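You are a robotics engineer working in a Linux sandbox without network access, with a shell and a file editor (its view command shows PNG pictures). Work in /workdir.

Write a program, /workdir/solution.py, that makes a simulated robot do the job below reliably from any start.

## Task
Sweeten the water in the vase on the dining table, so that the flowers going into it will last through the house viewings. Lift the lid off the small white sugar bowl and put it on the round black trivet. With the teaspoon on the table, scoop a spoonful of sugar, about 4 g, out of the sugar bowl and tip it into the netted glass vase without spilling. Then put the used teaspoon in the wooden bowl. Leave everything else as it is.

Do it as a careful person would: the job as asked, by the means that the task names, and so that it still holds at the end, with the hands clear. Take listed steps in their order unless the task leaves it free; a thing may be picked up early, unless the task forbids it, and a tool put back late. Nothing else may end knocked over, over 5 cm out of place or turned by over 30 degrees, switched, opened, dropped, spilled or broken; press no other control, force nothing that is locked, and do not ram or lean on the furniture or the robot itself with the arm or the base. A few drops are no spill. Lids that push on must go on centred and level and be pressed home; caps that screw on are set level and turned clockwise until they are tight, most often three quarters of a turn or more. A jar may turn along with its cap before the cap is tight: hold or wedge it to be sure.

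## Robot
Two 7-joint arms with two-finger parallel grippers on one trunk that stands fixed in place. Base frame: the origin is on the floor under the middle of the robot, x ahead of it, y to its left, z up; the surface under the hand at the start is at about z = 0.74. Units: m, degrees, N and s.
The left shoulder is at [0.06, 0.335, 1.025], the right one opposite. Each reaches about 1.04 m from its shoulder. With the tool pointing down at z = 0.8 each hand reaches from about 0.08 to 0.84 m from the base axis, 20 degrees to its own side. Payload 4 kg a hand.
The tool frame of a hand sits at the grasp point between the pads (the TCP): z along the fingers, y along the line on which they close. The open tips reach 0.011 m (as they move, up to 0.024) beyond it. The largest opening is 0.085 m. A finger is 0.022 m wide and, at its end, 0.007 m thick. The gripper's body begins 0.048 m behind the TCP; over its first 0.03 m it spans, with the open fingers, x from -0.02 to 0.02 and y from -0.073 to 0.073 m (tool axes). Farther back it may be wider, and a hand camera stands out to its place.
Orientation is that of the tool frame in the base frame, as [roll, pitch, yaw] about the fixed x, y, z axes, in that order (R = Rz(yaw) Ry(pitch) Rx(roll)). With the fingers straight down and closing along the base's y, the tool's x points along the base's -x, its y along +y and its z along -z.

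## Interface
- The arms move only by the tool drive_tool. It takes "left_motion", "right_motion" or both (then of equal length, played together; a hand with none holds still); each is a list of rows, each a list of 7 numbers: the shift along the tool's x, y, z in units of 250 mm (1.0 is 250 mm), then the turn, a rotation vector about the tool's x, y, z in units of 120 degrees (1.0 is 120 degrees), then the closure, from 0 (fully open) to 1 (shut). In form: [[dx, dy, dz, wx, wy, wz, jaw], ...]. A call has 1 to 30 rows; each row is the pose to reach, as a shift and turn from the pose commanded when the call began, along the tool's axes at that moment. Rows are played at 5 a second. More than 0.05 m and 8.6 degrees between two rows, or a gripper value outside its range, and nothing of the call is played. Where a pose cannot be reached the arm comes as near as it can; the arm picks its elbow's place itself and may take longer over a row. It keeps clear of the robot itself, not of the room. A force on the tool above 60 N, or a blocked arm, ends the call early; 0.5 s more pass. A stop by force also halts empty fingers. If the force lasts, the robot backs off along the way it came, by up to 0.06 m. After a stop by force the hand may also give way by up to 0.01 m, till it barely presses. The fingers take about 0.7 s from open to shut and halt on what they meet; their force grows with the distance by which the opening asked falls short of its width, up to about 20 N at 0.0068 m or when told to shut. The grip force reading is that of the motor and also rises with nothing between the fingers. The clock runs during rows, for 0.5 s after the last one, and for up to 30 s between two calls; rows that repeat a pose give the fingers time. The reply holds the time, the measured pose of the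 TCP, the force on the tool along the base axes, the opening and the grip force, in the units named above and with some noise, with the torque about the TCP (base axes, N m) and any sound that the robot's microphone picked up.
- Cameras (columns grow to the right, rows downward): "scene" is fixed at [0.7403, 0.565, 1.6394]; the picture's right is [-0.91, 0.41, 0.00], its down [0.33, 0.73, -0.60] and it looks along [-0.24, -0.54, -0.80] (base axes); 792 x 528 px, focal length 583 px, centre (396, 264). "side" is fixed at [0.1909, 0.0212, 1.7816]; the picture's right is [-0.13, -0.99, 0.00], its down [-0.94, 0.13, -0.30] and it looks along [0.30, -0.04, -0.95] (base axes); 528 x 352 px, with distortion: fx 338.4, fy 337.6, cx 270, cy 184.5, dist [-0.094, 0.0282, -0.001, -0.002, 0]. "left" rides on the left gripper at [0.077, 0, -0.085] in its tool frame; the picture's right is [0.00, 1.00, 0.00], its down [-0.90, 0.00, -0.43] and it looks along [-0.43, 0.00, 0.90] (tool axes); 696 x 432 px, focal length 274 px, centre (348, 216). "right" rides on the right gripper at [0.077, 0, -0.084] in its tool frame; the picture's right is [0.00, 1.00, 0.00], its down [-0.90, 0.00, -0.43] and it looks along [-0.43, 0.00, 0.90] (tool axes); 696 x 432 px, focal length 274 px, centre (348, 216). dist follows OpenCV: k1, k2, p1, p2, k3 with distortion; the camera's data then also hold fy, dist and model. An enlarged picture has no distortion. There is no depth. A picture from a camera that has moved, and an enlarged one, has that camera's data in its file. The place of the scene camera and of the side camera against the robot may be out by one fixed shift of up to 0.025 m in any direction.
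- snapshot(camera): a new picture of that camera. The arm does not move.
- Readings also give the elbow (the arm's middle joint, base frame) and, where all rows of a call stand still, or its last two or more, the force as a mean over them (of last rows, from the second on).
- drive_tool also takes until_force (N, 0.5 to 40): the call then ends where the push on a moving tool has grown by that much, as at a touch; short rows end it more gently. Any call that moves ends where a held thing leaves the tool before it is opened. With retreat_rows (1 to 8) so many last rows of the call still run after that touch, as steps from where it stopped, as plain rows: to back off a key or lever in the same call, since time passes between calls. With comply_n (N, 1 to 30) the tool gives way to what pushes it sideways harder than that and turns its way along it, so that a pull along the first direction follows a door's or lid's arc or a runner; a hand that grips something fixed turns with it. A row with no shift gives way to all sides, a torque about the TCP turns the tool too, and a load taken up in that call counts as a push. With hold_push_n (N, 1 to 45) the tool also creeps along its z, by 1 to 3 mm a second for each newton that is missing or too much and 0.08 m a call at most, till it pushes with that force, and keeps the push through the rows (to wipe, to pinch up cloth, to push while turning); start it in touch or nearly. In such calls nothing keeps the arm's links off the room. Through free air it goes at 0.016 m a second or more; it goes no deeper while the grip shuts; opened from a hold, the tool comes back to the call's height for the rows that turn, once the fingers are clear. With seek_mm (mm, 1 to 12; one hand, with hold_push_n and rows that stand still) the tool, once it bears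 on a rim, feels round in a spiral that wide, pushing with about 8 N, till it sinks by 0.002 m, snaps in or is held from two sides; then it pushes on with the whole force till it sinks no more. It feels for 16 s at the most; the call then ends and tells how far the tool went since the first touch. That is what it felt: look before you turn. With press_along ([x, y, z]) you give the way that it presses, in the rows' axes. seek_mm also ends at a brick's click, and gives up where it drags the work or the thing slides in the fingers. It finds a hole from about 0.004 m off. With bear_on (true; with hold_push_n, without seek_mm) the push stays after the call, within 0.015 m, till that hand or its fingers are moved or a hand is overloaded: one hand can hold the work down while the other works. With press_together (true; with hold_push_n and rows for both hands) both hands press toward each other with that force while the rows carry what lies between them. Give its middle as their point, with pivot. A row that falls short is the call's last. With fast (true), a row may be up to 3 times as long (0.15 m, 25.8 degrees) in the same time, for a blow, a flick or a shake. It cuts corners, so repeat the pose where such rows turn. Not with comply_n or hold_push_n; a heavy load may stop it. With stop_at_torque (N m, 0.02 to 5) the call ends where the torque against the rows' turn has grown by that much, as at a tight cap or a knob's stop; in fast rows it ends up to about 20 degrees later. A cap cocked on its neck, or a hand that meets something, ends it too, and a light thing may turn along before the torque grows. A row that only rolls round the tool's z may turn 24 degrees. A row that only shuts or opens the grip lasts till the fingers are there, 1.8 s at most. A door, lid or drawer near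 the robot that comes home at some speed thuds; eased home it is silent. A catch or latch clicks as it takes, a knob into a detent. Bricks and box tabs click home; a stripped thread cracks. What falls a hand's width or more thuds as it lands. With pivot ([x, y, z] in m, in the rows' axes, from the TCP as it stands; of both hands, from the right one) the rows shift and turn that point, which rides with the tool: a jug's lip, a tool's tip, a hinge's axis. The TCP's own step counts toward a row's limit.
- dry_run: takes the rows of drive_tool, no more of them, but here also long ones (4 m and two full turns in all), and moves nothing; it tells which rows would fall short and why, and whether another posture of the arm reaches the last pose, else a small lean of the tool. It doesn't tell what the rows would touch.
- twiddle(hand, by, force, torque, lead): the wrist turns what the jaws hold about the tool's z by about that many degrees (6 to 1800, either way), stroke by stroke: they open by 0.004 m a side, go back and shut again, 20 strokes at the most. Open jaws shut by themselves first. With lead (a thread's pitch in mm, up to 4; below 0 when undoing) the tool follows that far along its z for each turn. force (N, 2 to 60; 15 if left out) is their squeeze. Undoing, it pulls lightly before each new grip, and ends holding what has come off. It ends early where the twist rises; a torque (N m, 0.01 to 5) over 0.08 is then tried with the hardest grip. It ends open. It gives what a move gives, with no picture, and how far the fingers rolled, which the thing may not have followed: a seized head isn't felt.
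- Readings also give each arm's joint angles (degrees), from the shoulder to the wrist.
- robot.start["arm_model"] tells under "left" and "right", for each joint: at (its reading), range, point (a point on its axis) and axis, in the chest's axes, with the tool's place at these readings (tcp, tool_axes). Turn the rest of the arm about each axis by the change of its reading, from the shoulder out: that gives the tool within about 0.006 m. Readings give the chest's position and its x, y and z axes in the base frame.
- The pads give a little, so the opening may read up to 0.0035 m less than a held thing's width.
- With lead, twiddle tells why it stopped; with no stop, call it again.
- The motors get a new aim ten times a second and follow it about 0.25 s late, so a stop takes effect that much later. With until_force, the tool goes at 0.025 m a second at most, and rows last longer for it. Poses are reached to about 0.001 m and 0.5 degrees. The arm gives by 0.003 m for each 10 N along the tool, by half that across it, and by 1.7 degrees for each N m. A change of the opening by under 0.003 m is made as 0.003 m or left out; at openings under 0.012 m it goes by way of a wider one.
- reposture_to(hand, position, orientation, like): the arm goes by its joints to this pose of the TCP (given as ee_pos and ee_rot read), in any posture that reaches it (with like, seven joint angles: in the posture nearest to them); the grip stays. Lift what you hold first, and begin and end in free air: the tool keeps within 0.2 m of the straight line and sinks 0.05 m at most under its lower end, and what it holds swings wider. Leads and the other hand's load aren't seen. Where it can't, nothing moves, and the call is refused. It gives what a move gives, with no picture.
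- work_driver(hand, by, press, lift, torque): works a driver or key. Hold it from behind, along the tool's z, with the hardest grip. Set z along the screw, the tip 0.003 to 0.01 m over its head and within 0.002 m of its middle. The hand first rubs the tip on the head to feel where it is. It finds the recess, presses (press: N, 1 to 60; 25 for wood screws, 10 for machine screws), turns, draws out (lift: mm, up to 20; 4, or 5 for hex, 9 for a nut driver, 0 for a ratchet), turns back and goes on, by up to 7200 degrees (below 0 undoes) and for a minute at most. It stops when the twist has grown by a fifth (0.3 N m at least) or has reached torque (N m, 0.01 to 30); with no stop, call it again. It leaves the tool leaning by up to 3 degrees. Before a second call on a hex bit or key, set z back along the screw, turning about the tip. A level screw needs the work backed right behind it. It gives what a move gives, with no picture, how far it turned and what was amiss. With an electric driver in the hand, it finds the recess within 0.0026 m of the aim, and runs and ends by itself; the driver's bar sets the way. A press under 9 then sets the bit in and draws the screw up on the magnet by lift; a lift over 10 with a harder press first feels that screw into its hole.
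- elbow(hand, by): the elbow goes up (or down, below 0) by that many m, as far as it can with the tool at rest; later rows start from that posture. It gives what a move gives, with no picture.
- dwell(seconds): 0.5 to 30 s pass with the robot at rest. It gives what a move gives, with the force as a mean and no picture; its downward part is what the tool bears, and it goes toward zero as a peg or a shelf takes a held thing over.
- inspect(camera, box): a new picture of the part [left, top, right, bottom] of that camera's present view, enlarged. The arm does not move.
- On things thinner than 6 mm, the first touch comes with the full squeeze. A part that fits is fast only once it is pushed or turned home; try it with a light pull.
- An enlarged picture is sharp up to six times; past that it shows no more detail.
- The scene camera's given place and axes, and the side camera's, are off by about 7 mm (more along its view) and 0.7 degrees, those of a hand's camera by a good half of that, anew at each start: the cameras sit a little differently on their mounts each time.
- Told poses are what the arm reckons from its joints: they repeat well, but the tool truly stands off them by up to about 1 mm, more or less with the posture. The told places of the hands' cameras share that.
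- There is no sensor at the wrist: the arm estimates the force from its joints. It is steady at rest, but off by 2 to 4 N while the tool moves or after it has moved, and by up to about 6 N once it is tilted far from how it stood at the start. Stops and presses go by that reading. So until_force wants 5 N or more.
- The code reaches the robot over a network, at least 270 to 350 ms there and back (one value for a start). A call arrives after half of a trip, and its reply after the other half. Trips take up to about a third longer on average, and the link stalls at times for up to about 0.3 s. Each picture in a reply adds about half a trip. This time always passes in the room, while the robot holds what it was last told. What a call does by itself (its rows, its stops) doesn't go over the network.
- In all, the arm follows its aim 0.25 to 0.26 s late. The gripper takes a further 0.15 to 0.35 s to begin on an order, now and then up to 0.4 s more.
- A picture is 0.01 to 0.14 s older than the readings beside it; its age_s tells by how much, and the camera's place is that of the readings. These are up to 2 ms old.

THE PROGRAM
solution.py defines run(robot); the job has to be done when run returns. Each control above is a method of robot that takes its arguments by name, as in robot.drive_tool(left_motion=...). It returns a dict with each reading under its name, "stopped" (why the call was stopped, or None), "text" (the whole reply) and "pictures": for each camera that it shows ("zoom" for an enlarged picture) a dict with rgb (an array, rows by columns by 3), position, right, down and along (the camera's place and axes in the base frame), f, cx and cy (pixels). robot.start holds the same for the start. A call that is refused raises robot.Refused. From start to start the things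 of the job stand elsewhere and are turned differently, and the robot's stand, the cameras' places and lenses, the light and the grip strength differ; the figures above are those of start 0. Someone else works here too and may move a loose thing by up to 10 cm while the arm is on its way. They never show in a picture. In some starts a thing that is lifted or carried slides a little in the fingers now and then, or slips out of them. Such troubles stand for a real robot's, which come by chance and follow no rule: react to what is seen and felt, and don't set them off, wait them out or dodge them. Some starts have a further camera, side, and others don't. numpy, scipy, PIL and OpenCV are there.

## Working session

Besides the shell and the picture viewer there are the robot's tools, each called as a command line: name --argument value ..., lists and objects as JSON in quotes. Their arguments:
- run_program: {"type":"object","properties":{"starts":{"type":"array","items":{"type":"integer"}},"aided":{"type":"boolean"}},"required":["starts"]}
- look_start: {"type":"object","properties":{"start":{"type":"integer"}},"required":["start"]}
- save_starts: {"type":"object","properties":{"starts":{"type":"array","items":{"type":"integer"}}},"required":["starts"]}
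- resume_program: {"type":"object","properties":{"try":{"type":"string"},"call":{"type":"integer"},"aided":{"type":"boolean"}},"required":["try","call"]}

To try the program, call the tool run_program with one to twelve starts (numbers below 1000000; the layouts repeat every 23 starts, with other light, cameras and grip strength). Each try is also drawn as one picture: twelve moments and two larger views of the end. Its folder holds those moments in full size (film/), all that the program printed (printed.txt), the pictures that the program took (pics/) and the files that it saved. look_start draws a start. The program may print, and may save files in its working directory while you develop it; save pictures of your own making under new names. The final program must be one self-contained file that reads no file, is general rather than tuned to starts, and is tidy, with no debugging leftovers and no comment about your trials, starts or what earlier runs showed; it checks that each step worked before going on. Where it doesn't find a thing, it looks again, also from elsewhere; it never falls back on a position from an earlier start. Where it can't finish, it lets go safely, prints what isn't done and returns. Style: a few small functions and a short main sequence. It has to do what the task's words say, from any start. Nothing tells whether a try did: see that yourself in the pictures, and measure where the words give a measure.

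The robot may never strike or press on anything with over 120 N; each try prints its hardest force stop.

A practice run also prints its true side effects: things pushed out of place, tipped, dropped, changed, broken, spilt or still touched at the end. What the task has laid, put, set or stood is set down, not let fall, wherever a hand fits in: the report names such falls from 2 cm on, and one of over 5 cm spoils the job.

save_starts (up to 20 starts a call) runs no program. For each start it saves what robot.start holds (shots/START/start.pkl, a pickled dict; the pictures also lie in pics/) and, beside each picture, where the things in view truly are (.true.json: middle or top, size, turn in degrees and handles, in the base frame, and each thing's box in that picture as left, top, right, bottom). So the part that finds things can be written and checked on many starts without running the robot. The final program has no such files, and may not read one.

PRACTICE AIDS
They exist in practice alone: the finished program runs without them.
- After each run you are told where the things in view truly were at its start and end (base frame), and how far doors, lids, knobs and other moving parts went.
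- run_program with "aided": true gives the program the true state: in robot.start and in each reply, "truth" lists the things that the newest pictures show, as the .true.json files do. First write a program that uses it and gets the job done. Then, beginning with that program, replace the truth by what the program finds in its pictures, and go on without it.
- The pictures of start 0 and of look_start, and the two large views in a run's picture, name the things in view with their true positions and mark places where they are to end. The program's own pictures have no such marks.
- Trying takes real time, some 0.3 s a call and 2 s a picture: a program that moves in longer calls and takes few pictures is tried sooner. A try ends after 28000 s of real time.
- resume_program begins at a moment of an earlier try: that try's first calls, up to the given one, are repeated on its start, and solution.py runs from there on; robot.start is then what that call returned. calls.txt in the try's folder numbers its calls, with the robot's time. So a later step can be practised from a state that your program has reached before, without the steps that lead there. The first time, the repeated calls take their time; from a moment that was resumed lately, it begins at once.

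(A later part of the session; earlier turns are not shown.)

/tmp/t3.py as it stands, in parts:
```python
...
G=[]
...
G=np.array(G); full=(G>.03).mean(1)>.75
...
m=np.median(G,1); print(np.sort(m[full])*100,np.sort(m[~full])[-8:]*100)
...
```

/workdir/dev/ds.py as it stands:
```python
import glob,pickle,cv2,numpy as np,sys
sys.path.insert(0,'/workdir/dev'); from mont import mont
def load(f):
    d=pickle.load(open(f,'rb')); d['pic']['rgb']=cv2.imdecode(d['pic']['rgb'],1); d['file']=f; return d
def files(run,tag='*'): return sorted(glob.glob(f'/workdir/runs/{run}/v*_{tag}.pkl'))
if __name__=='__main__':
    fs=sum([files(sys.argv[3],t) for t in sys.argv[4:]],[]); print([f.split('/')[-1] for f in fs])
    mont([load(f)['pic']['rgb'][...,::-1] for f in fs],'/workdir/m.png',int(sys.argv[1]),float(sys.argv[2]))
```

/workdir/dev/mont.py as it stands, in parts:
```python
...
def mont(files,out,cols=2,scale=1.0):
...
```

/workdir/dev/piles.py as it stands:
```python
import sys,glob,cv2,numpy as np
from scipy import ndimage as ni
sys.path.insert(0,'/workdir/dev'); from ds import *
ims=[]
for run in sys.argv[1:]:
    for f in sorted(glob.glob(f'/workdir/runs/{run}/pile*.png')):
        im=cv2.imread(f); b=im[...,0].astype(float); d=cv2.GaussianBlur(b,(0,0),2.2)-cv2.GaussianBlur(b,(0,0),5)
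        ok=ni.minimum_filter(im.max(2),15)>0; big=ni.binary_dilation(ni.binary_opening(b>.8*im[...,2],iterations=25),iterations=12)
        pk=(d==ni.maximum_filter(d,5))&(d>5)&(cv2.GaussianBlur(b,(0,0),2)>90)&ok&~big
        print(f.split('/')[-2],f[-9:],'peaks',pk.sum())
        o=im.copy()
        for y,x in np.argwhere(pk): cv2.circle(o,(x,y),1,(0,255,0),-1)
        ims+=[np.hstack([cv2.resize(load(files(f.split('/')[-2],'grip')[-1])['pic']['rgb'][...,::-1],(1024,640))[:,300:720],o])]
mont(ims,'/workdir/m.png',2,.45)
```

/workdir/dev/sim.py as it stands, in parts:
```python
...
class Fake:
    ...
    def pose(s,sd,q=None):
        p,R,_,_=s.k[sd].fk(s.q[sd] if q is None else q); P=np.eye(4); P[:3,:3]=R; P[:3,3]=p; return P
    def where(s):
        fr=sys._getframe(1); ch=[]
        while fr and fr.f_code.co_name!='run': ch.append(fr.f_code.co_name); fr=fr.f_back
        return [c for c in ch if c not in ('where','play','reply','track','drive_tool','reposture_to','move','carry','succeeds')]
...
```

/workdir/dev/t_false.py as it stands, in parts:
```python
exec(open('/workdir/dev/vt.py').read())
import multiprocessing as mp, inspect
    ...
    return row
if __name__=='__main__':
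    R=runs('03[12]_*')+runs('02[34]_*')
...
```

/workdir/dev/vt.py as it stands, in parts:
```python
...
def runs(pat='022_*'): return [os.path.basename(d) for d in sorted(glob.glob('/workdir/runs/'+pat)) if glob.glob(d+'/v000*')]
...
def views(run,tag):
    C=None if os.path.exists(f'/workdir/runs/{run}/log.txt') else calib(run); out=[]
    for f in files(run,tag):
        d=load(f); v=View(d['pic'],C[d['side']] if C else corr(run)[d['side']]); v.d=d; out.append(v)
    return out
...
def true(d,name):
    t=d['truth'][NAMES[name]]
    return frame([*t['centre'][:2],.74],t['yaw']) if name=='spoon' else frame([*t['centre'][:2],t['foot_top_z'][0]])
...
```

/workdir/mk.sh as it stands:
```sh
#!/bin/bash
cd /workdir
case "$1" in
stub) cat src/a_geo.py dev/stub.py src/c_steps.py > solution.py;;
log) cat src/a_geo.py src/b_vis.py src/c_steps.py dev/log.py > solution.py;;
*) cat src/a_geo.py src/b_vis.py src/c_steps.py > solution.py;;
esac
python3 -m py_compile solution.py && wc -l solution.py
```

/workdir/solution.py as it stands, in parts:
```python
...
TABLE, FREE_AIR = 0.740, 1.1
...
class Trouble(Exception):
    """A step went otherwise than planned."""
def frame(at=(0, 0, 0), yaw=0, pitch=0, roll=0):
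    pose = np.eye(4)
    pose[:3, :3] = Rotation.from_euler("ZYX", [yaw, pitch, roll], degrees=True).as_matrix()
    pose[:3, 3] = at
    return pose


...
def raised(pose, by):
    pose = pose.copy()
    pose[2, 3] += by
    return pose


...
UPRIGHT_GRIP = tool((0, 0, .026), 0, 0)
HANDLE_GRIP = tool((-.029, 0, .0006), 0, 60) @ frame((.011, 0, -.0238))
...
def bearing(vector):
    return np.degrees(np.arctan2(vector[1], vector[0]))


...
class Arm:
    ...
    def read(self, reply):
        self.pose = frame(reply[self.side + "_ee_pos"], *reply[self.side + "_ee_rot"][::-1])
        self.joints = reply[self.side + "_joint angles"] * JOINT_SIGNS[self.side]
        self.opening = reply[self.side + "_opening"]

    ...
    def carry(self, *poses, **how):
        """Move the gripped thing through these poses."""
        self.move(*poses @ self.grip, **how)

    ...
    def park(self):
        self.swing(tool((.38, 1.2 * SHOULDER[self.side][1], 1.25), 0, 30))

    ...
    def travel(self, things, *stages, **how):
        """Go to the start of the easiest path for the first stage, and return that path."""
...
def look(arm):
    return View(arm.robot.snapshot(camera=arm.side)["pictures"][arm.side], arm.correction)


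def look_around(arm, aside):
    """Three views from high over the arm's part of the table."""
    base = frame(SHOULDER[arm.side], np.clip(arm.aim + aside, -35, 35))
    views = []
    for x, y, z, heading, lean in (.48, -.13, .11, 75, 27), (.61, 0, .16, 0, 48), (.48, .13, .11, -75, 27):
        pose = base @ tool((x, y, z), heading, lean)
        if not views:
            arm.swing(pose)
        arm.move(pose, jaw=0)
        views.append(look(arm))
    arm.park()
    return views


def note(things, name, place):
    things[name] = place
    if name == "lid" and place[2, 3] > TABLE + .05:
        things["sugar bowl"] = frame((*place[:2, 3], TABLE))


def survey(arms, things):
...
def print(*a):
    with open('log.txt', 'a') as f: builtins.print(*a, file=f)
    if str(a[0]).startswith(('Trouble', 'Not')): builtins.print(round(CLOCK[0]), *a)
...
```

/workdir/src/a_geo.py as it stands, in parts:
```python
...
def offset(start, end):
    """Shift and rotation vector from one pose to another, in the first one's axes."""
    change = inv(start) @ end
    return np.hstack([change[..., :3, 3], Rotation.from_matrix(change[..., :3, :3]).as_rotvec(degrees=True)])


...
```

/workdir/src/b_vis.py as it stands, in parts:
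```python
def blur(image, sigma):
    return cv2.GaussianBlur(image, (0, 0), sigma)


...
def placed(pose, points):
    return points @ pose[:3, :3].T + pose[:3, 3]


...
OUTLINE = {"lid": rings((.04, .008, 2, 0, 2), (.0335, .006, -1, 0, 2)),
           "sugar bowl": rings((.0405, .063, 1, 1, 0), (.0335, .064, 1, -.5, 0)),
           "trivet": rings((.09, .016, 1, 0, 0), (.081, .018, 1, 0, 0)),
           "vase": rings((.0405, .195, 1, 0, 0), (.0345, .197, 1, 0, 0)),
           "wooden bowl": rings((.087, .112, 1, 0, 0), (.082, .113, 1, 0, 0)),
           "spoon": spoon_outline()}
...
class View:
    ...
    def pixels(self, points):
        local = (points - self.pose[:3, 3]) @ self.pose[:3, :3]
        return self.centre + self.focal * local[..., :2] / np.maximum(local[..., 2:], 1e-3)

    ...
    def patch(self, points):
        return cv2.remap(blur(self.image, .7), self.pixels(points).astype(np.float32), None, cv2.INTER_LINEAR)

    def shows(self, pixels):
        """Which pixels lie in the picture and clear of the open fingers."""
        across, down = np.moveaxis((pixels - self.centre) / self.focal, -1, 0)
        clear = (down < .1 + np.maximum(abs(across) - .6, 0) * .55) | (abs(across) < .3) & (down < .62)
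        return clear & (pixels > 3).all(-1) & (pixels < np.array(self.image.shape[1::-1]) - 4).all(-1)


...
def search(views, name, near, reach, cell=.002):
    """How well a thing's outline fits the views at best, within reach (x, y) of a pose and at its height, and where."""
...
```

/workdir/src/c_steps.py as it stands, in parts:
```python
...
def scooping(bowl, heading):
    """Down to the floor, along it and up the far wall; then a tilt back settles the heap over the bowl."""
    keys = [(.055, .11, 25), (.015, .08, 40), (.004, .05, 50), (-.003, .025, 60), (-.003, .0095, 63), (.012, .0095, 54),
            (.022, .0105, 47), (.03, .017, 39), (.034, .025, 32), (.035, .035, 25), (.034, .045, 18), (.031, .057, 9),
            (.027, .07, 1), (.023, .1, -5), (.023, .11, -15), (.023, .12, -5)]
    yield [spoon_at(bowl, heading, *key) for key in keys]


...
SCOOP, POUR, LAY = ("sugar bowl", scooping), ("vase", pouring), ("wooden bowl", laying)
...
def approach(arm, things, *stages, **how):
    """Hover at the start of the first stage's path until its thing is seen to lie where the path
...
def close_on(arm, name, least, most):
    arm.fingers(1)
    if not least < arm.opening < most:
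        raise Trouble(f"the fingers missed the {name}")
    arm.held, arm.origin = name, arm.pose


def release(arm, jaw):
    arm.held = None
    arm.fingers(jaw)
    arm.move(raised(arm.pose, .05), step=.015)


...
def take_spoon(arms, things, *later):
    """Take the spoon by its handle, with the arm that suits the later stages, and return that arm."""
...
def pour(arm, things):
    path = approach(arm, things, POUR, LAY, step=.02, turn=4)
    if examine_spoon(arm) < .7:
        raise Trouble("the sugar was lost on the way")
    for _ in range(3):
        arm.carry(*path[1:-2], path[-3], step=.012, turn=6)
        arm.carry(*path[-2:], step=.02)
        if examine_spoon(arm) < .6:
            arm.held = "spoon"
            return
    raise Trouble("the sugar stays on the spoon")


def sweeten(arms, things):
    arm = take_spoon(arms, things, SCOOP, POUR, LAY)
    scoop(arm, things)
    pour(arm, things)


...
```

```bash
cd /workdir && python3 dev/piles.py '041_start*'; grep -vE "seek (triv|vase|wood|lid)|calib" runs/041_start0/log.txt | cut -c1-130; grep -h "held" runs/041_start*/log.txt | grep "fill 1" | cut -c1-100
```

```text
041_start0 pile0.png peaks 410
041_start12 pile0.png peaks 466
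041_start18 pile0.png peaks 419
041_start22 pile0.png peaks 920
041_start6 pile0.png peaks 564
041_start9 pile0.png peaks 495
  seek spoon z0.740 1.62 [0.4, -0.254] 0 err 1
  79 left lid 1.88/1.78 [0.681, -0.001] hd -68 ease 0.88 err [ 0.6 -0.5  0. ]
  91 left trivet 0.36/0.53 [0.671, 0.27] hd -6 ease 1.0 err [ 1.1 -0.1  0. ]
 100 left lid 2.01/1.69 [0.672, 0.27] hd -6 ease 1.0 err [0.6 0.6 0. ]
 121 left spoon 1.42/1.64 [0.401, -0.253] hd 0 ease 0.78 err [ 0.5  0.3 -0.2]
Trouble: the fingers missed the spoon
  seek spoon z0.740 1.55 [0.47, -0.314] 0 err 2
 207 right spoon 1.36/1.55 [0.471, -0.315] hd 0 ease 0.91 err [-0.8  0.2  0.8]
  turned to [0.47, -0.314] -98
 245 left spoon 1.39/1.49 [0.471, -0.314] hd -98 ease 0.58 err [-0.8 -0.1  1.5]
  side? spoon 1.51 13
  side? upturned spoon 1.35 13
   stopped: stopped in row 3 (left hand): the held thing left the tool; the commanded pose is now the measured one
Trouble: the spoon slipped out
  seek spoon z0.740 1.63 [0.468, -0.31] -102 err 1
 358 left spoon 1.38/1.55 [0.469, -0.308] hd -102 ease 0.58 err [-0.9  0.8 -1.8]
  side? spoon 1.53 18
  side? upturned spoon 1.44 18
 374   held 1.19 slid 1.1 dip -0.2 fill 0.14 open 8.0 [ 0.   0.6 -1.2] -3.9
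 382 left sugar bowl 0.83/0.86 [0.68, 0.0] hd -68 ease 0.47 err [0.3 0.2 0. ]
 382   held 0.78 slid 4.2 dip 7.7 fill 0.14 open 7.5 [ 0.9  0.5 -0.1] -0.1
 396   held 0.89 slid 12.7 dip 7.5 fill 1.00 open 7.3 [ 0.1  0.  -0.7] 0.4
 404 left vase 0.65/0.56 [0.818, -0.002] hd -41 ease 0.72 err [-1.   1.3  0. ]
 404   held 0.61 slid 14.6 dip 10.9 fill 1.00 open 7.3 [0.  0.7 0.1] 0.4
end 429.7 [(30, 'right', 6, 282), (1.167, 'left', 259)]
 396   held 0.89 slid 12.7 dip 7.5 fill 1.00 open 7.3 [ 0.1  0.  -0.7] 0.4
 404   held 0.61 slid 14.6 dip 10.9 fill 1.00 open 7.3 [0.  0.7 0.1] 0.4
 182   held 0.98 slid -0.4 dip -3.3 fill 1.00 open 8.0 [-0.1  0.2  0.9] 0.5
 191   held 0.79 slid -0.6 dip -3.6 fill 1.00 open 8.0 [-0.3 -0.8 -0. ] 0.3
 178   held 0.83 slid -0.1 dip -1.2 fill 1.00 open 8.0 [-0.4 -1.1  0. ] 0.7
 188   held 0.86 slid -1.2 dip -1.0 fill 1.00 open 8.0 [-0.3 -0.3  0.3] 0.7
 197   held 0.94 slid 1.5 dip 1.0 fill 1.00 open 7.9 [-0.5  0.2  0.7] -0.7
 205   held 0.77 slid 4.0 dip 2.8 fill 1.00 open 7.6 [-0.8  0.2  0.6] -0.9
 185   held 0.71 slid -1.3 dip -6.0 fill 1.00 open 8.0 [-0.   0.1  0.3] 0.1
 199   held 0.75 slid -0.5 dip -6.2 fill 1.00 open 8.0 [-0.7  0.1  0.2] 0.3
 188   held 0.88 slid 0.3 dip 0.4 fill 1.00 open 8.0 [ 0.8 -0.5 -0.8] 1.0
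 196   held 0.70 slid 4.0 dip 2.3 fill 1.00 open 7.6 [ 0.4 -0.6 -1.1] -0.0
```

View /workdir/m.png

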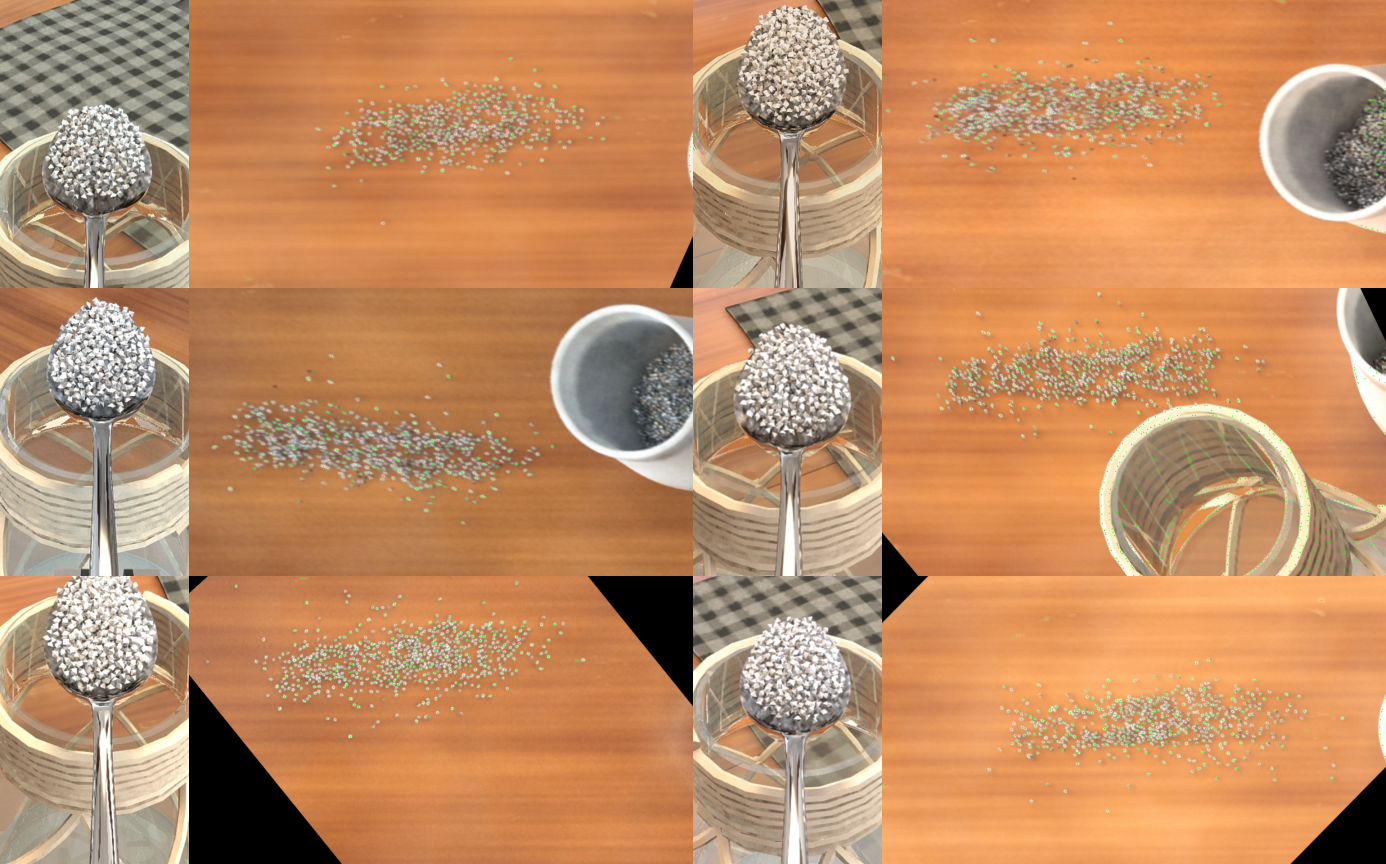

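```bash
cd /workdir; python3 - <<'E'
s=open('src/c_steps.py').read()
s=s.replace("(-.003, .025, 60), (-.003, .0095, 63)","(-.001, .025, 59), (-.001, .0095, 62)")
s=s.replace('''        raise Trouble("the sugar was lost on the way")
''','''        raise Trouble("the sugar was lost on the way")
    things["sugar"] = things["vase"]
''')
s=s.replace('''def sweeten(arms, things):
''','''def sweeten(arms, things):
    if "sugar" in things:
        print("Not certain: that all of the sugar went into the vase; no more is added")
        return
''')
open('src/c_steps.py','w').write(s)
E
cat > dev/inject_mat.py <<'E'

def move_lid(arms, things):
    if "x" in things: return
    things["x"] = 1
    c = things["lid"][:3, 3]; mat = np.array([c[0] - .269, c[1] + .084]); s = things["spoon"]
    best = max(([x, y] for x in mat[0] + np.linspace(0, .13, 8) for y in mat[1] + np.linspace(-.21, .15, 19)),
               key=lambda p: min(norm(things["wooden bowl"][:2, 3] - p) - .2, 0) * 9 - norm(mat + (.08, -.17) - p))
    goal = frame((*best, TABLE + .002), bearing(s[:3, 0]))
    arm = arms[1]; arm.grip = UPRIGHT_GRIP
    def plan(sp, h):
        for f in (0, 180): yield [raised(sp @ frame(yaw=f), .054), sp @ frame(yaw=f)]
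    _, p = approach(arm, things, ("spoon", plan), jaw=.3)
    arm.carry(raised(p, .016), jaw=.7); arm.carry(p, until_force=10); close_on(arm, "spoon", .003, .011)
    g = frame(goal[:3, 3], bearing(p[:3, 0])); arm.carry(raised(p, .14), raised(g, .14), raised(g, .01), g); release(arm, .7)
    raise Trouble("INJ spoon on mat")
def sweeten(arms, things):
    arm = take_spoon(arms, things, LAY)
_pa = put_away
def run(robot, _r=run):
    global range
    _range = range
    range = lambda *a: _range(3) if a == (8,) else _range(*a)
    _r(robot)
E
./mk.sh log; cat dev/inject_mat.py >> solution.py
```

```text
819 solution.py
```

run_program --starts '[2,22,15,7]' --aided true

```text
start 2: the program ran to its end; ended at 228 s after 84 calls; force stops 0; side effects: none; picture: runs/042_start2/film.png
truly, at the start (base frame, m): sugar bowl lid middle [0.63, -0.05, 0.816], turned -90.0 degrees; trivet middle [0.62, 0.22, 0.749], turned -90.0 degrees; teaspoon middle [0.373, -0.421, 0.747], turned -110.0 degrees; sugar bowl middle [0.63, -0.05, 0.772], turned -90.0 degrees; netted glass vase middle [0.894, -0.101, 0.839], turned 21.0 degrees; wooden bowl middle [0.331, 0.044, 0.798], turned 141.0 degrees; checked place mat middle [0.361, 0.034, 0.741], its own corners [[0.213, 0.261, 0.742], [0.214, -0.181, 0.742], [0.506, -0.188, 0.742], [0.505, 0.254, 0.742]], 100% lying open; salt shaker middle [0.45, 0.4, 0.784], turned -90.0 degrees
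truly, at the end (base frame, m): sugar bowl lid middle [0.63, -0.05, 0.816], turned -90.0 degrees; trivet middle [0.62, 0.22, 0.749], turned -90.0 degrees; teaspoon middle [0.348, 0.069, 0.801], turned -126.0 degrees; sugar bowl middle [0.63, -0.05, 0.772], turned -90.0 degrees; netted glass vase middle [0.894, -0.101, 0.839], turned 21.0 degrees; wooden bowl middle [0.331, 0.044, 0.798], turned 141.0 degrees
82 Trouble: row 8 steps farther than a row can; nothing moved

start 22: the program ran to its end; ended at 411 s after 132 calls; force stops 0; side effects: none; picture: runs/042_start22/film.png
truly, at the start (base frame, m): sugar bowl lid middle [0.63, -0.05, 0.816], turned -90.0 degrees; trivet middle [0.62, 0.22, 0.749], turned -90.0 degrees; teaspoon middle [0.442, -0.285, 0.747], turned 56.0 degrees; sugar bowl middle [0.63, -0.05, 0.772], turned -90.0 degrees; netted glass vase middle [0.832, -0.073, 0.839], turned -29.0 degrees; wooden bowl middle [0.347, 0.016, 0.798], turned -143.0 degrees; checked place mat middle [0.361, 0.034, 0.741], its own corners [[0.213, 0.261, 0.742], [0.214, -0.181, 0.742], [0.506, -0.188, 0.742], [0.505, 0.254, 0.742]], 100% lying open; salt shaker middle [0.45, 0.4, 0.784], turned -90.0 degrees
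truly, at the end (base frame, m): sugar bowl lid middle [0.63, -0.05, 0.816], turned -90.0 degrees; trivet middle [0.62, 0.22, 0.749], turned -90.0 degrees; teaspoon middle [0.455, -0.16, 0.748], turned 56.0 degrees; sugar bowl middle [0.63, -0.05, 0.772], turned -90.0 degrees; netted glass vase middle [0.832, -0.073, 0.839], turned -29.0 degrees; wooden bowl middle [0.347, 0.016, 0.798], turned -143.0 degrees
88 Trouble: INJ spoon on mat
244 Trouble: nowhere to be seen: spoon
400 Trouble: nowhere to be seen: spoon
410 Not done: put the lid on the trivet; tip a spoonful of sugar into the vase; lay the spoon in the wooden bowl

start 15: the program ran to its end; ended at 333 s after 115 calls; force stops 0; side effects: none; picture: runs/042_start15/film.png
truly, at the start (base frame, m): sugar bowl lid middle [0.63, 0.0, 0.816], turned -90.0 degrees; trivet middle [0.62, 0.27, 0.749], turned -90.0 degrees; teaspoon middle [0.691, -0.229, 0.747], turned -132.0 degrees; sugar bowl middle [0.63, 0.0, 0.772], turned -90.0 degrees; netted glass vase middle [0.987, 0.007, 0.839], turned -5.0 degrees; wooden bowl middle [0.279, 0.048, 0.798], turned -78.0 degrees; checked place mat middle [0.361, 0.084, 0.741], its own corners [[0.212, 0.311, 0.742], [0.214, -0.131, 0.742], [0.506, -0.138, 0.742], [0.505, 0.304, 0.742]], 100% lying open
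truly, at the end (base frame, m): sugar bowl lid middle [0.63, 0.0, 0.816], turned -90.0 degrees; trivet middle [0.62, 0.27, 0.749], turned -90.0 degrees; teaspoon middle [0.252, 0.062, 0.801], turned -27.0 degrees; sugar bowl middle [0.63, 0.0, 0.772], turned -90.0 degrees; netted glass vase middle [0.987, 0.007, 0.839], turned -5.0 degrees; wooden bowl middle [0.279, 0.049, 0.798], turned -78.0 degrees
82 Trouble: row 8 steps farther than a row can; nothing moved
207 Trouble: the spoon slipped out

start 7: the program ran to its end; ended at 249 s after 83 calls; force stops 0; side effects: none; picture: runs/042_start7/film.png
truly, at the start (base frame, m): sugar bowl lid middle [0.63, -0.05, 0.816], turned -90.0 degrees; trivet middle [0.62, 0.22, 0.749], turned -90.0 degrees; teaspoon middle [0.555, -0.433, 0.747], turned -156.0 degrees; sugar bowl middle [0.63, -0.05, 0.772], turned -90.0 degrees; netted glass vase middle [0.86, -0.076, 0.839], turned -118.0 degrees; wooden bowl middle [0.33, 0.084, 0.798], turned -178.0 degrees; checked place mat middle [0.361, 0.034, 0.741], its own corners [[0.213, 0.261, 0.742], [0.214, -0.181, 0.742], [0.506, -0.188, 0.742], [0.505, 0.254, 0.742]], 100% lying open; salt shaker middle [0.45, 0.4, 0.784], turned -90.0 degrees
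truly, at the end (base frame, m): sugar bowl lid middle [0.63, -0.05, 0.816], turned -90.0 degrees; trivet middle [0.62, 0.22, 0.749], turned -90.0 degrees; teaspoon middle [0.312, 0.084, 0.79], turned -32.0 degrees; sugar bowl middle [0.63, -0.05, 0.772], turned -90.0 degrees; netted glass vase middle [0.86, -0.076, 0.839], turned -118.0 degrees; wooden bowl middle [0.33, 0.084, 0.798], turned -178.0 degrees
84 Trouble: row 8 steps farther than a row can; nothing moved
87 Trouble: the spoon slipped out
```

```bash
cd /workdir && python3 - <<'E'
s=open('dev/inject_mat.py').read()
s=s[:s.index('    raise Trouble("INJ spoon on mat")')]+'''    arm.park()
    for a in arms: look_around(a, 0)
    things["spoon"] = goal; arm.grip = HANDLE_GRIP
    for plan in (as_it_lies,):
        arm.travel(things, ("spoon", plan), jaw=.3); name = "spoon"; locate2(arm, name)
    arm.grip = UPRIGHT_GRIP; arm.travel(things, ("spoon", from_above)); locate2(arm, name)
def locate2(arm, name): look(arm)
def sweeten(*a): pass
def put_away(*a): pass
'''
open('dev/inject_mat.py','w').write(s)
E
./mk.sh log; cat dev/inject_mat.py >> solution.py; grep spoon runs/042_start22/log.txt
```

```text
819 solution.py
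  seek spoon z0.740 1.54 [0.442, -0.284] 54 err 1
  75 right spoon 1.22/1.58 [0.441, -0.285] hd 54 ease 0.89 err [-0.4  0.8 -0.3]
Trouble: INJ spoon on mat
  seek spoon z0.740 0.80 [0.874, 0.576] -114 err 847
  seek spoon z0.740 0.89 [0.586, 0.238] 84 err 419
  seek spoon z0.740 0.94 [0.648, 0.208] -84 err 416
Trouble: nowhere to be seen: spoon
  seek spoon z0.740 0.81 [0.822, 0.58] -96 err 826
  seek spoon z0.740 0.89 [0.616, 0.242] 96 err 433
  seek spoon z0.740 0.92 [0.648, 0.206] -84 err 414
Trouble: nowhere to be seen: spoon
Not done: put the lid on the trivet; tip a spoonful of sugar into the vase; lay the spoon in the wooden bowl
```

run_program --starts '[2,15,7,16,9]' --aided true

```text
start 2: the program ran to its end; ended at 174 s after 65 calls; force stops 0; side effects: none; picture: runs/043_start2/film.png
truly, at the start (base frame, m): sugar bowl lid middle [0.63, -0.05, 0.816], turned -90.0 degrees; trivet middle [0.62, 0.22, 0.749], turned -90.0 degrees; teaspoon middle [0.373, -0.421, 0.747], turned -110.0 degrees; sugar bowl middle [0.63, -0.05, 0.772], turned -90.0 degrees; netted glass vase middle [0.894, -0.101, 0.839], turned 21.0 degrees; wooden bowl middle [0.331, 0.044, 0.798], turned 141.0 degrees; checked place mat middle [0.361, 0.034, 0.741], its own corners [[0.213, 0.261, 0.742], [0.214, -0.181, 0.742], [0.506, -0.188, 0.742], [0.505, 0.254, 0.742]], 100% lying open; salt shaker middle [0.45, 0.4, 0.784], turned -90.0 degrees
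truly, at the end (base frame, m): sugar bowl lid middle [0.63, -0.05, 0.816], turned -90.0 degrees; trivet middle [0.62, 0.22, 0.749], turned -90.0 degrees; teaspoon middle [0.439, -0.136, 0.75], turned -110.0 degrees; sugar bowl middle [0.63, -0.05, 0.772], turned -90.0 degrees; netted glass vase middle [0.894, -0.101, 0.839], turned 21.0 degrees; wooden bowl middle [0.331, 0.044, 0.798], turned 141.0 degrees; checked place mat middle [0.361, 0.034, 0.741], its own corners [[0.213, 0.261, 0.742], [0.214, -0.181, 0.742], [0.506, -0.188, 0.742], [0.505, 0.254, 0.742]], 100% lying open
157 Trouble: the arm fell short of its aim
159 Trouble: the arm fell short of its aim
162 Trouble: the arm fell short of its aim
164 Trouble: the arm fell short of its aim
166 Trouble: the arm fell short of its aim
168 Trouble: the arm fell short of its aim
170 Trouble: the arm fell short of its aim
172 Trouble: the arm fell short of its aim
174 Trouble: the arm fell short of its aim
174 Not done: put the lid on the trivet; tip a spoonful of sugar into the vase; lay the spoon in the wooden bowl

start 15: the program ran to its end; ended at 296 s after 94 calls; force stops 0; side effects: none; picture: runs/043_start15/film.png
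truly, at the start (base frame, m): sugar bowl lid middle [0.63, 0.0, 0.816], turned -90.0 degrees; trivet middle [0.62, 0.27, 0.749], turned -90.0 degrees; teaspoon middle [0.691, -0.229, 0.747], turned -132.0 degrees; sugar bowl middle [0.63, 0.0, 0.772], turned -90.0 degrees; netted glass vase middle [0.987, 0.007, 0.839], turned -5.0 degrees; wooden bowl middle [0.279, 0.048, 0.798], turned -78.0 degrees; checked place mat middle [0.361, 0.084, 0.741], its own corners [[0.212, 0.311, 0.742], [0.214, -0.131, 0.742], [0.506, -0.138, 0.742], [0.505, 0.304, 0.742]], 100% lying open
truly, at the end (base frame, m): sugar bowl lid middle [0.63, 0.0, 0.816], turned -90.0 degrees; trivet middle [0.62, 0.27, 0.749], turned -90.0 degrees; teaspoon middle [0.436, -0.085, 0.749], turned -132.0 degrees; sugar bowl middle [0.63, 0.0, 0.772], turned -90.0 degrees; netted glass vase middle [0.987, 0.007, 0.839], turned -5.0 degrees; wooden bowl middle [0.279, 0.048, 0.798], turned -78.0 degrees
147 Trouble: out of reach: spoon

start 7: the program ran to its end; ended at 412 s after 129 calls; force stops 0; side effects: none; picture: runs/043_start7/film.png
truly, at the start (base frame, m): sugar bowl lid middle [0.63, -0.05, 0.816], turned -90.0 degrees; trivet middle [0.62, 0.22, 0.749], turned -90.0 degrees; teaspoon middle [0.555, -0.433, 0.747], turned -156.0 degrees; sugar bowl middle [0.63, -0.05, 0.772], turned -90.0 degrees; netted glass vase middle [0.86, -0.076, 0.839], turned -118.0 degrees; wooden bowl middle [0.33, 0.084, 0.798], turned -178.0 degrees; checked place mat middle [0.361, 0.034, 0.741], its own corners [[0.213, 0.261, 0.742], [0.214, -0.181, 0.742], [0.506, -0.188, 0.742], [0.505, 0.254, 0.742]], 100% lying open; salt shaker middle [0.45, 0.4,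 0.784], turned -90.0 degrees
truly, at the end (base frame, m): sugar bowl lid middle [0.63, -0.05, 0.816], turned -90.0 degrees; trivet middle [0.62, 0.22, 0.749], turned -90.0 degrees; teaspoon middle [0.436, -0.137, 0.749], turned -156.0 degrees; sugar bowl middle [0.63, -0.05, 0.772], turned -90.0 degrees; netted glass vase middle [0.86, -0.076, 0.839], turned -118.0 degrees; wooden bowl middle [0.33, 0.084, 0.798], turned -178.0 degrees
152 Trouble: out of reach: spoon
303 Trouble: nowhere to be seen: spoon

start 16: the program ran to its end; ended at 186 s after 62 calls; force stops 0; side effects: none; picture: runs/043_start16/film.png
truly, at the start (base frame, m): sugar bowl lid middle [0.63, 0.05, 0.816], turned -90.0 degrees; trivet middle [0.62, 0.32, 0.749], turned -90.0 degrees; teaspoon middle [0.513, -0.334, 0.747], turned -18.0 degrees; sugar bowl middle [0.63, 0.05, 0.772], turned -90.0 degrees; netted glass vase middle [0.984, 0.024, 0.839], turned 21.0 degrees; wooden bowl middle [0.303, 0.019, 0.798], turned -163.0 degrees; checked place mat middle [0.361, 0.134, 0.741], its own corners [[0.213, 0.361, 0.742], [0.214, -0.081, 0.742], [0.506, -0.088, 0.742], [0.505, 0.354, 0.742]], 100% lying open
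truly, at the end (base frame, m): sugar bowl lid middle [0.63, 0.05, 0.816], turned -90.0 degrees; trivet middle [0.62, 0.32, 0.749], turned -90.0 degrees; teaspoon middle [0.493, -0.035, 0.748], turned -18.0 degrees; sugar bowl middle [0.63, 0.05, 0.772], turned -90.0 degrees; netted glass vase middle [0.984, 0.024, 0.839], turned 21.0 degrees; wooden bowl middle [0.303, 0.019, 0.798], turned -163.0 degrees
142 Trouble: out of reach: spoon

start 9: the program ran to its end; ended at 286 s after 95 calls; force stops 0; side effects: none; picture: runs/043_start9/film.png
truly, at the start (base frame, m): sugar bowl lid middle [0.63, -0.1, 0.816], turned -90.0 degrees; trivet middle [0.62, 0.17, 0.749], turned -90.0 degrees; teaspoon middle [0.493, -0.299, 0.747], turned -174.0 degrees; sugar bowl middle [0.63, -0.1, 0.772], turned -90.0 degrees; netted glass vase middle [0.826, -0.163, 0.839], turned 89.0 degrees; wooden bowl middle [0.329, -0.042, 0.798], turned 10.0 degrees; salt shaker middle [0.45, 0.35, 0.784], turned -90.0 degrees; checked place mat middle [0.361, -0.016, 0.741], its own corners [[0.212, 0.211, 0.742], [0.214, -0.231, 0.742], [0.506, -0.238, 0.742], [0.505, 0.204, 0.742]], 100% lying open
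truly, at the end (base frame, m): sugar bowl lid middle [0.63, -0.1, 0.816], turned -90.0 degrees; trivet middle [0.62, 0.17, 0.749], turned -90.0 degrees; teaspoon middle [0.45, -0.21, 0.75], turned -174.0 degrees; sugar bowl middle [0.63, -0.1, 0.772], turned -90.0 degrees; netted glass vase middle [0.826, -0.163, 0.839], turned 89.0 degrees; wooden bowl middle [0.329, -0.042, 0.798], turned 10.0 degrees
137 Trouble: out of reach: spoon
```

```bash
cd /workdir && tail -22 runs/043_start2/joints.txt | cut -c1-140; grep "seek spoon" runs/043_*/log.txt | cut -c1-100; python3 - <<'E'
exec(open('/workdir/dev/vt.py').read())
ims=[]
for run in runs('043_*')+['042_start22']:
    V=views(run,'survey')[6:12]; S=true(V[-1].d,'spoon'); f,p=search(V,'spoon',S,(.02,.02)); print(run,round(f,2),offset(S,p)[[0,1,5]]*(1000,1000,1))
    c=S[:3,3]; V=[v for v in V if v.shows(v.pixels(c[None]))[0]]; V.sort(key=lambda v:norm(v.pose[:3,3]-c))
    x,y=np.mgrid[-.1:.1:.0005,-.05:.05:.0005]
    for v in (V*3)[:3]: ims.append((v.patch(placed(S,np.dstack([x,y,0*x+.009])))[...,::-1]*255).astype(np.uint8))
mont(ims,'/workdir/m.png',9,.8)
E
```

```text
 131 r [ -25   29    1   57   26  100 -103] [ -24   29    0   58   26  100 -103] look_around<move_lid
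 135 r [ 23   9 -21  90  10  34  -9] [ 7  9  0 89  0 33  0] look_around<move_lid
 139 r [ 61  32 -49  60  -4  95  86] [ 38  29   0  58 -26 100 103] look_around<move_lid
 145 r [-20 -17  -2  90  10  79 -22] [-22 -17   0  90  11  79 -21] swing<park<look_around<move_lid
 155 r [ 57  79 -37  44   2 112 139] [ 46  77   0  41 -25 116 155] travel<move_lid
 157 r [ 58  71 -37  45  -3 118 135] [ 47  69   0  42 -26 123 151] swing<travel<move_lid
 158 l [ 21 -17   2  90 -11  79  22] [ 22 -17   0  90 -11  79  21] swing<park<let_go
 159 r [ 58  70 -37  46  -4 118 135] [ 47  68   0  43 -27 122 151] swing<park<let_go
 160 l [ 21 -17   2  90 -11  79  22] [ 22 -17   0  90 -11  79  21] swing<park<let_go
 162 r [ 58  69 -37  46  -4 117 134] [ 47  67   0  43 -27 122 151] swing<park<let_go
 163 l [ 21 -17   2  90 -11  79  22] [ 22 -17   0  90 -11  79  21] swing<park<let_go
 164 r [ 59  68 -38  46  -4 118 134] [ 47  66   0  43 -27 123 151] swing<park<let_go
 165 l [ 21 -17   2  90 -11  79  22] [ 22 -17   0  90 -11  79  21] swing<park<let_go
 166 r [ 60  68 -40  46  -4 117 133] [ 47  66   0  44 -28 122 151] swing<park<let_go
 167 l [ 21 -17   2  90 -11  79  22] [ 22 -17   0  90 -11  79  21] swing<park<let_go
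 168 r [ 60  67 -40  46  -4 118 132] [ 47  65   0  43 -28 123 150] swing<park<let_go
 169 l [ 21 -17   2  90 -11  79  22] [ 22 -17   0  90 -11  79  21] swing<park<let_go
 170 r [ 60  67 -40  46  -4 118 132] [ 47  64   0  43 -28 123 150] swing<park<let_go
 171 l [ 21 -17   2  90 -11  79  22] [ 22 -17   0  90 -11  79  21] swing<park<let_go
 172 r [ 61  66 -42  46  -3 118 131] [ 48  64   0  44 -28 123 150] swing<park<let_go
 173 l [ 21 -17   2  90 -11  79  22] [ 22 -17   0  90 -11  79  21] swing<park<let_go
 174 r [ 61  66 -42  46  -3 118 131] [ 48  63   0  44 -29 123 149] swing<park<let_go
runs/043_start15/log.txt:  seek spoon z0.740 1.35 [0.69, -0.228] -132 err 1
runs/043_start15/log.txt:  seek spoon z0.740 0.87 [1.068, 0.63] -108 err 954
runs/043_start15/log.txt:  seek spoon z0.740 0.89 [0.646, 0.256] -84 err 400
runs/043_start15/log.txt:  seek spoon z0.740 1.01 [0.434, -0.086] -132 err 2
runs/043_start16/log.txt:  seek spoon z0.740 1.73 [0.514, -0.334] -18 err 1
runs/043_start16/log.txt:  seek spoon z0.740 1.52 [0.494, -0.036] -18 err 1
runs/043_start2/log.txt:  seek spoon z0.740 1.14 [0.372, -0.424] -108 err 3
runs/043_start7/log.txt:  seek spoon z0.740 1.24 [0.554, -0.434] -156 err 1
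runs/043_start7/log.txt:  seek spoon z0.740 0.79 [1.128, 0.634] 54 err 1036
runs/043_start7/log.txt:  seek spoon z0.740 0.96 [0.78, 0.592] 78 err 806
runs/043_start7/log.txt:  seek spoon z0.740 0.96 [0.78, 0.592] 78 err 806
runs/043_start7/log.txt:  seek spoon z0.740 0.76 [1.126, 0.632] 54 err 1033
runs/043_start7/log.txt:  seek spoon z0.740 1.00 [0.78, 0.592] 78 err 806
runs/043_start9/log.txt:  seek spoon z0.740 1.55 [0.49, -0.3] -174 err 3
runs/043_start9/log.txt:  seek spoon z0.740 0.76 [0.834, 0.524] -114 err 828
runs/043_start9/log.txt:  seek spoon z0.740 0.99 [0.646, 0.154] -84 err 413
runs/043_start9/log.txt:  seek spoon z0.740 1.06 [0.646, 0.156] -84 err 415
043_start15 0.81 [ 5.65 -0.3   0.  ]
043_start16 1.51 [-1.9  -0.62 -0.  ]
043_start2 0.75 [1.88 0.68 2.  ]
043_start7 0.71 [-0.81 -1.83 -0.  ]
043_start9 0.74 [ -1.99   0.21 180.  ]
042_start22 0.6 [-1.66 -1.12 -2.  ]
```

View /workdir/m.png

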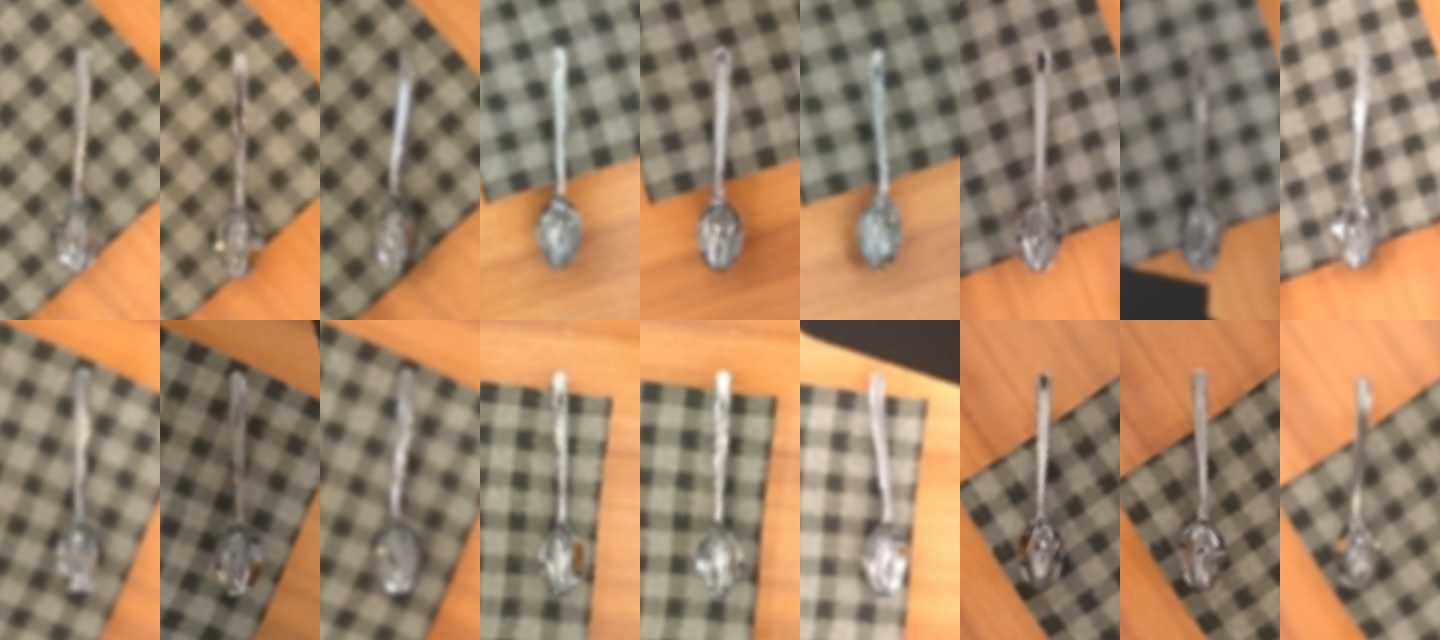

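```bash
cd /workdir; cat > dev/t_spoon.py <<'E'
exec(open('/workdir/dev/vt.py').read())
import multiprocessing as mp
def layers(image):
    smooth=blur(image,1); r,g,b=np.moveaxis(smooth,-1,0)
    S=lambda L:(cv2.Sobel(L,-1,1,0)+1j*cv2.Sobel(L,-1,0,1))
    N=lambda z,k:z/np.hypot(abs(z),k)
    c=S(smooth); grey=S(b/(r+b+.1)); g0=S((b+.02)/(r+b+.04))
    return np.array([(c**2).sum(-1)/((abs(c)**2).sum(-1)+.06),N(grey,.15),N(c[...,2],.5),N(c[...,2],.15),N(g0,.06),N(S(b-.85*g),.06),N(S(b-.85*g),.15)])
W=np.array(eval(sys.argv[1]),np.float32)
def job(a):
    run,lo,hi=a; vs=views(run,'survey')[lo:hi]; S=true(vs[-1].d,'spoon'); cell=.002
    strokes=OUTLINE['spoon']; x,y=np.meshgrid(*[np.arange(-far-50*cell,far+50*cell,cell) for far in (.6,1)])
    plane=np.dstack([x,y,np.full_like(x,strokes[...,2].mean())])+(.7,0,TABLE)
    shown=np.array([v.shows(v.pixels(plane)) for v in vs]); F=sum(layers(v.patch(plane))*m for v,m in zip(vs,shown))/np.maximum(shown.sum(0),1)**.75
    D=F[0].astype(np.complex64); G=np.tensordot(W[:,1:],F[1:],1).astype(np.complex64)
    Dr,Di,Gr,Gi=(np.ascontiguousarray(a) for a in (D.real,D.imag,G.real,G.imag))
    near=norm(plane[50:-50,50:-50,:2]-S[:2,3],axis=-1); T=np.full(len(W),-9.); Fa=T.copy(); TY=T.copy(); where=np.zeros((len(W),2))
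    for yaw in range(0,360,6):
        P=[]
        for part in np.split(strokes,4):
            flat=(part[...,0]+1j*part[...,1])*np.exp(1j*np.radians(yaw))/cell; inw=(1j*np.exp(1j*np.angle(flat[:,1]-flat[:,0]))).astype(np.complex64); c=flat.mean(1)+50.5+50.5j
            d=np.zeros(near.shape,np.float32); g=np.zeros((len(W),)+near.shape,np.float32)
            for k in range(len(part)):
                r_,c_=int(c[k].imag),int(c[k].real); w=np.s_[r_:r_-100,c_:c_-100]; i2=inw[k]**2
                cv2.scaleAdd(Dr[w],float(i2.real),d,d); cv2.scaleAdd(Di[w],float(i2.imag),d,d)
                for j in range(len(W)): cv2.scaleAdd(Gr[j][w],float(inw[k].real),g[j],g[j]); cv2.scaleAdd(Gi[j][w],float(inw[k].imag),g[j],g[j])
            P.append((W[:,0,None,None]*d+g)/len(part))
        M=np.min(P,0); right=abs((yaw-bearing(S[:3,0])+180)%360-180)<15
        if right: T=np.maximum(T,M[:,near<.012].max(1))
        else: TY=np.maximum(TY,M[:,near<.012].max(1))
        M[:,near<.07]=-9; m=M.reshape(len(W),-1); b=m.max(1)>Fa; Fa=np.maximum(Fa,m.max(1)); where[b]=plane[50:-50,50:-50,:2].reshape(-1,2)[m.argmax(1)][b]
    return T,Fa,TY,where
if __name__=='__main__':
    J=[(r,6,12) for r in runs('043_*')+['042_start22']]+[('042_start22',6,24),('043_start9',12,30)]+[(r,0,6) for r in ['043_start2','043_start7','043_start15','033_start1','031_start6','031_start13']]
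    with mp.Pool(2) as p:
        for a,(T,F,TY,wh) in zip(J,p.map(job,J,1)): print(a[0][2:].replace('_start','/').ljust(5),str(a[2]-a[1]).ljust(2),' | '.join(f'{t:.2f} {f:.2f} {y:.1f}' for t,f,y in zip(T,F,TY)))
E
export OMP_NUM_THREADS=1; time python3 dev/t_spoon.py "[(1,1,0,0,0,0,0),(1,1,1,0,0,0,0),(.5,1,0,1,0,0,0),(1,0,0,0,1,0,0),(1,0,0,0,0,1,0),(.5,0,0,0,0,1.5,0),(.5,0,.5,0,0,0,1.5)]"
```

```text
3/15  6  0.81 0.85 0.6 | 1.25 1.06 0.8 | 1.42 1.08 0.6 | 1.06 0.87 0.7 | 1.21 0.87 0.7 | 1.58 0.94 0.7 | 1.33 0.87 0.6
3/16  6  1.53 0.85 0.8 | 2.33 1.10 1.2 | 2.12 1.07 1.1 | 1.69 0.93 0.9 | 1.96 0.88 1.0 | 2.01 0.94 1.0 | 2.00 0.81 1.0
3/2   6  0.72 0.73 0.4 | 1.17 1.01 0.6 | 1.14 1.03 0.5 | 0.73 0.83 0.4 | 1.14 0.88 0.6 | 1.28 1.00 0.5 | 1.08 0.84 0.4
3/7   6  0.59 0.74 0.6 | 0.98 1.15 0.8 | 1.12 1.03 0.8 | 0.78 0.85 0.7 | 0.91 0.94 0.8 | 1.26 0.92 0.9 | 1.03 0.79 0.7
3/9   6  0.58 0.76 0.7 | 1.12 1.06 1.1 | 1.05 0.91 1.0 | 0.64 0.83 0.8 | 0.90 0.85 1.0 | 1.12 0.99 1.1 | 0.95 0.90 1.0
2/22  6  0.56 0.80 0.3 | 0.93 1.02 0.4 | 0.93 1.07 0.6 | 0.69 0.83 0.4 | 0.86 0.85 0.5 | 0.98 0.93 0.6 | 0.78 0.83 0.5
2/22  18 0.71 0.94 0.4 | 1.13 1.14 0.6 | 1.22 1.22 0.8 | 0.90 1.06 0.5 | 1.04 1.02 0.6 | 1.26 1.25 0.9 | 0.98 1.05 0.8
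3/9   18 0.92 1.06 0.8 | 1.49 1.23 1.2 | 1.50 1.23 1.0 | 0.97 1.12 0.9 | 1.39 1.12 1.1 | 1.57 1.25 1.2 | 1.40 1.13 1.1
3/2   6  1.14 0.73 0.5 | 1.50 1.11 0.7 | 1.59 0.97 0.8 | 1.28 0.82 0.6 | 1.32 0.82 0.7 | 1.59 0.97 1.0 | 1.61 0.82 0.8
3/7   6  1.24 0.77 0.6 | 1.70 1.12 0.7 | 1.66 0.95 0.8 | 1.48 0.86 0.7 | 1.47 0.92 0.8 | 1.67 0.95 1.0 | 1.55 0.83 0.9
3/15  6  1.35 0.85 0.5 | 1.71 1.16 0.7 | 1.56 1.06 0.8 | 1.55 0.88 0.7 | 1.69 0.86 0.9 | 1.90 0.94 1.1 | 1.78 0.80 0.8
3/1   6  1.51 0.82 0.6 | 1.48 1.03 0.9 | 1.25 1.08 0.8 | 1.76 0.89 0.7 | 1.91 0.86 0.8 | 2.09 0.91 1.0 | 1.89 0.79 0.9
1/6   6  1.57 0.81 0.8 | 1.95 1.13 1.1 | 1.94 0.97 1.0 | 1.76 0.94 1.0 | 1.76 0.95 1.0 | 1.98 1.02 1.2 | 1.96 0.90 1.2
1/13  6  1.26 0.96 0.5 | 1.73 1.34 0.7 | 1.78 1.39 0.9 | 1.40 1.10 0.7 | 1.42 0.83 0.8 | 1.60 0.84 1.0 | 1.62 0.72 0.9
real	2m26.349s
user	4m32.993s
sys	0m13.952s
```

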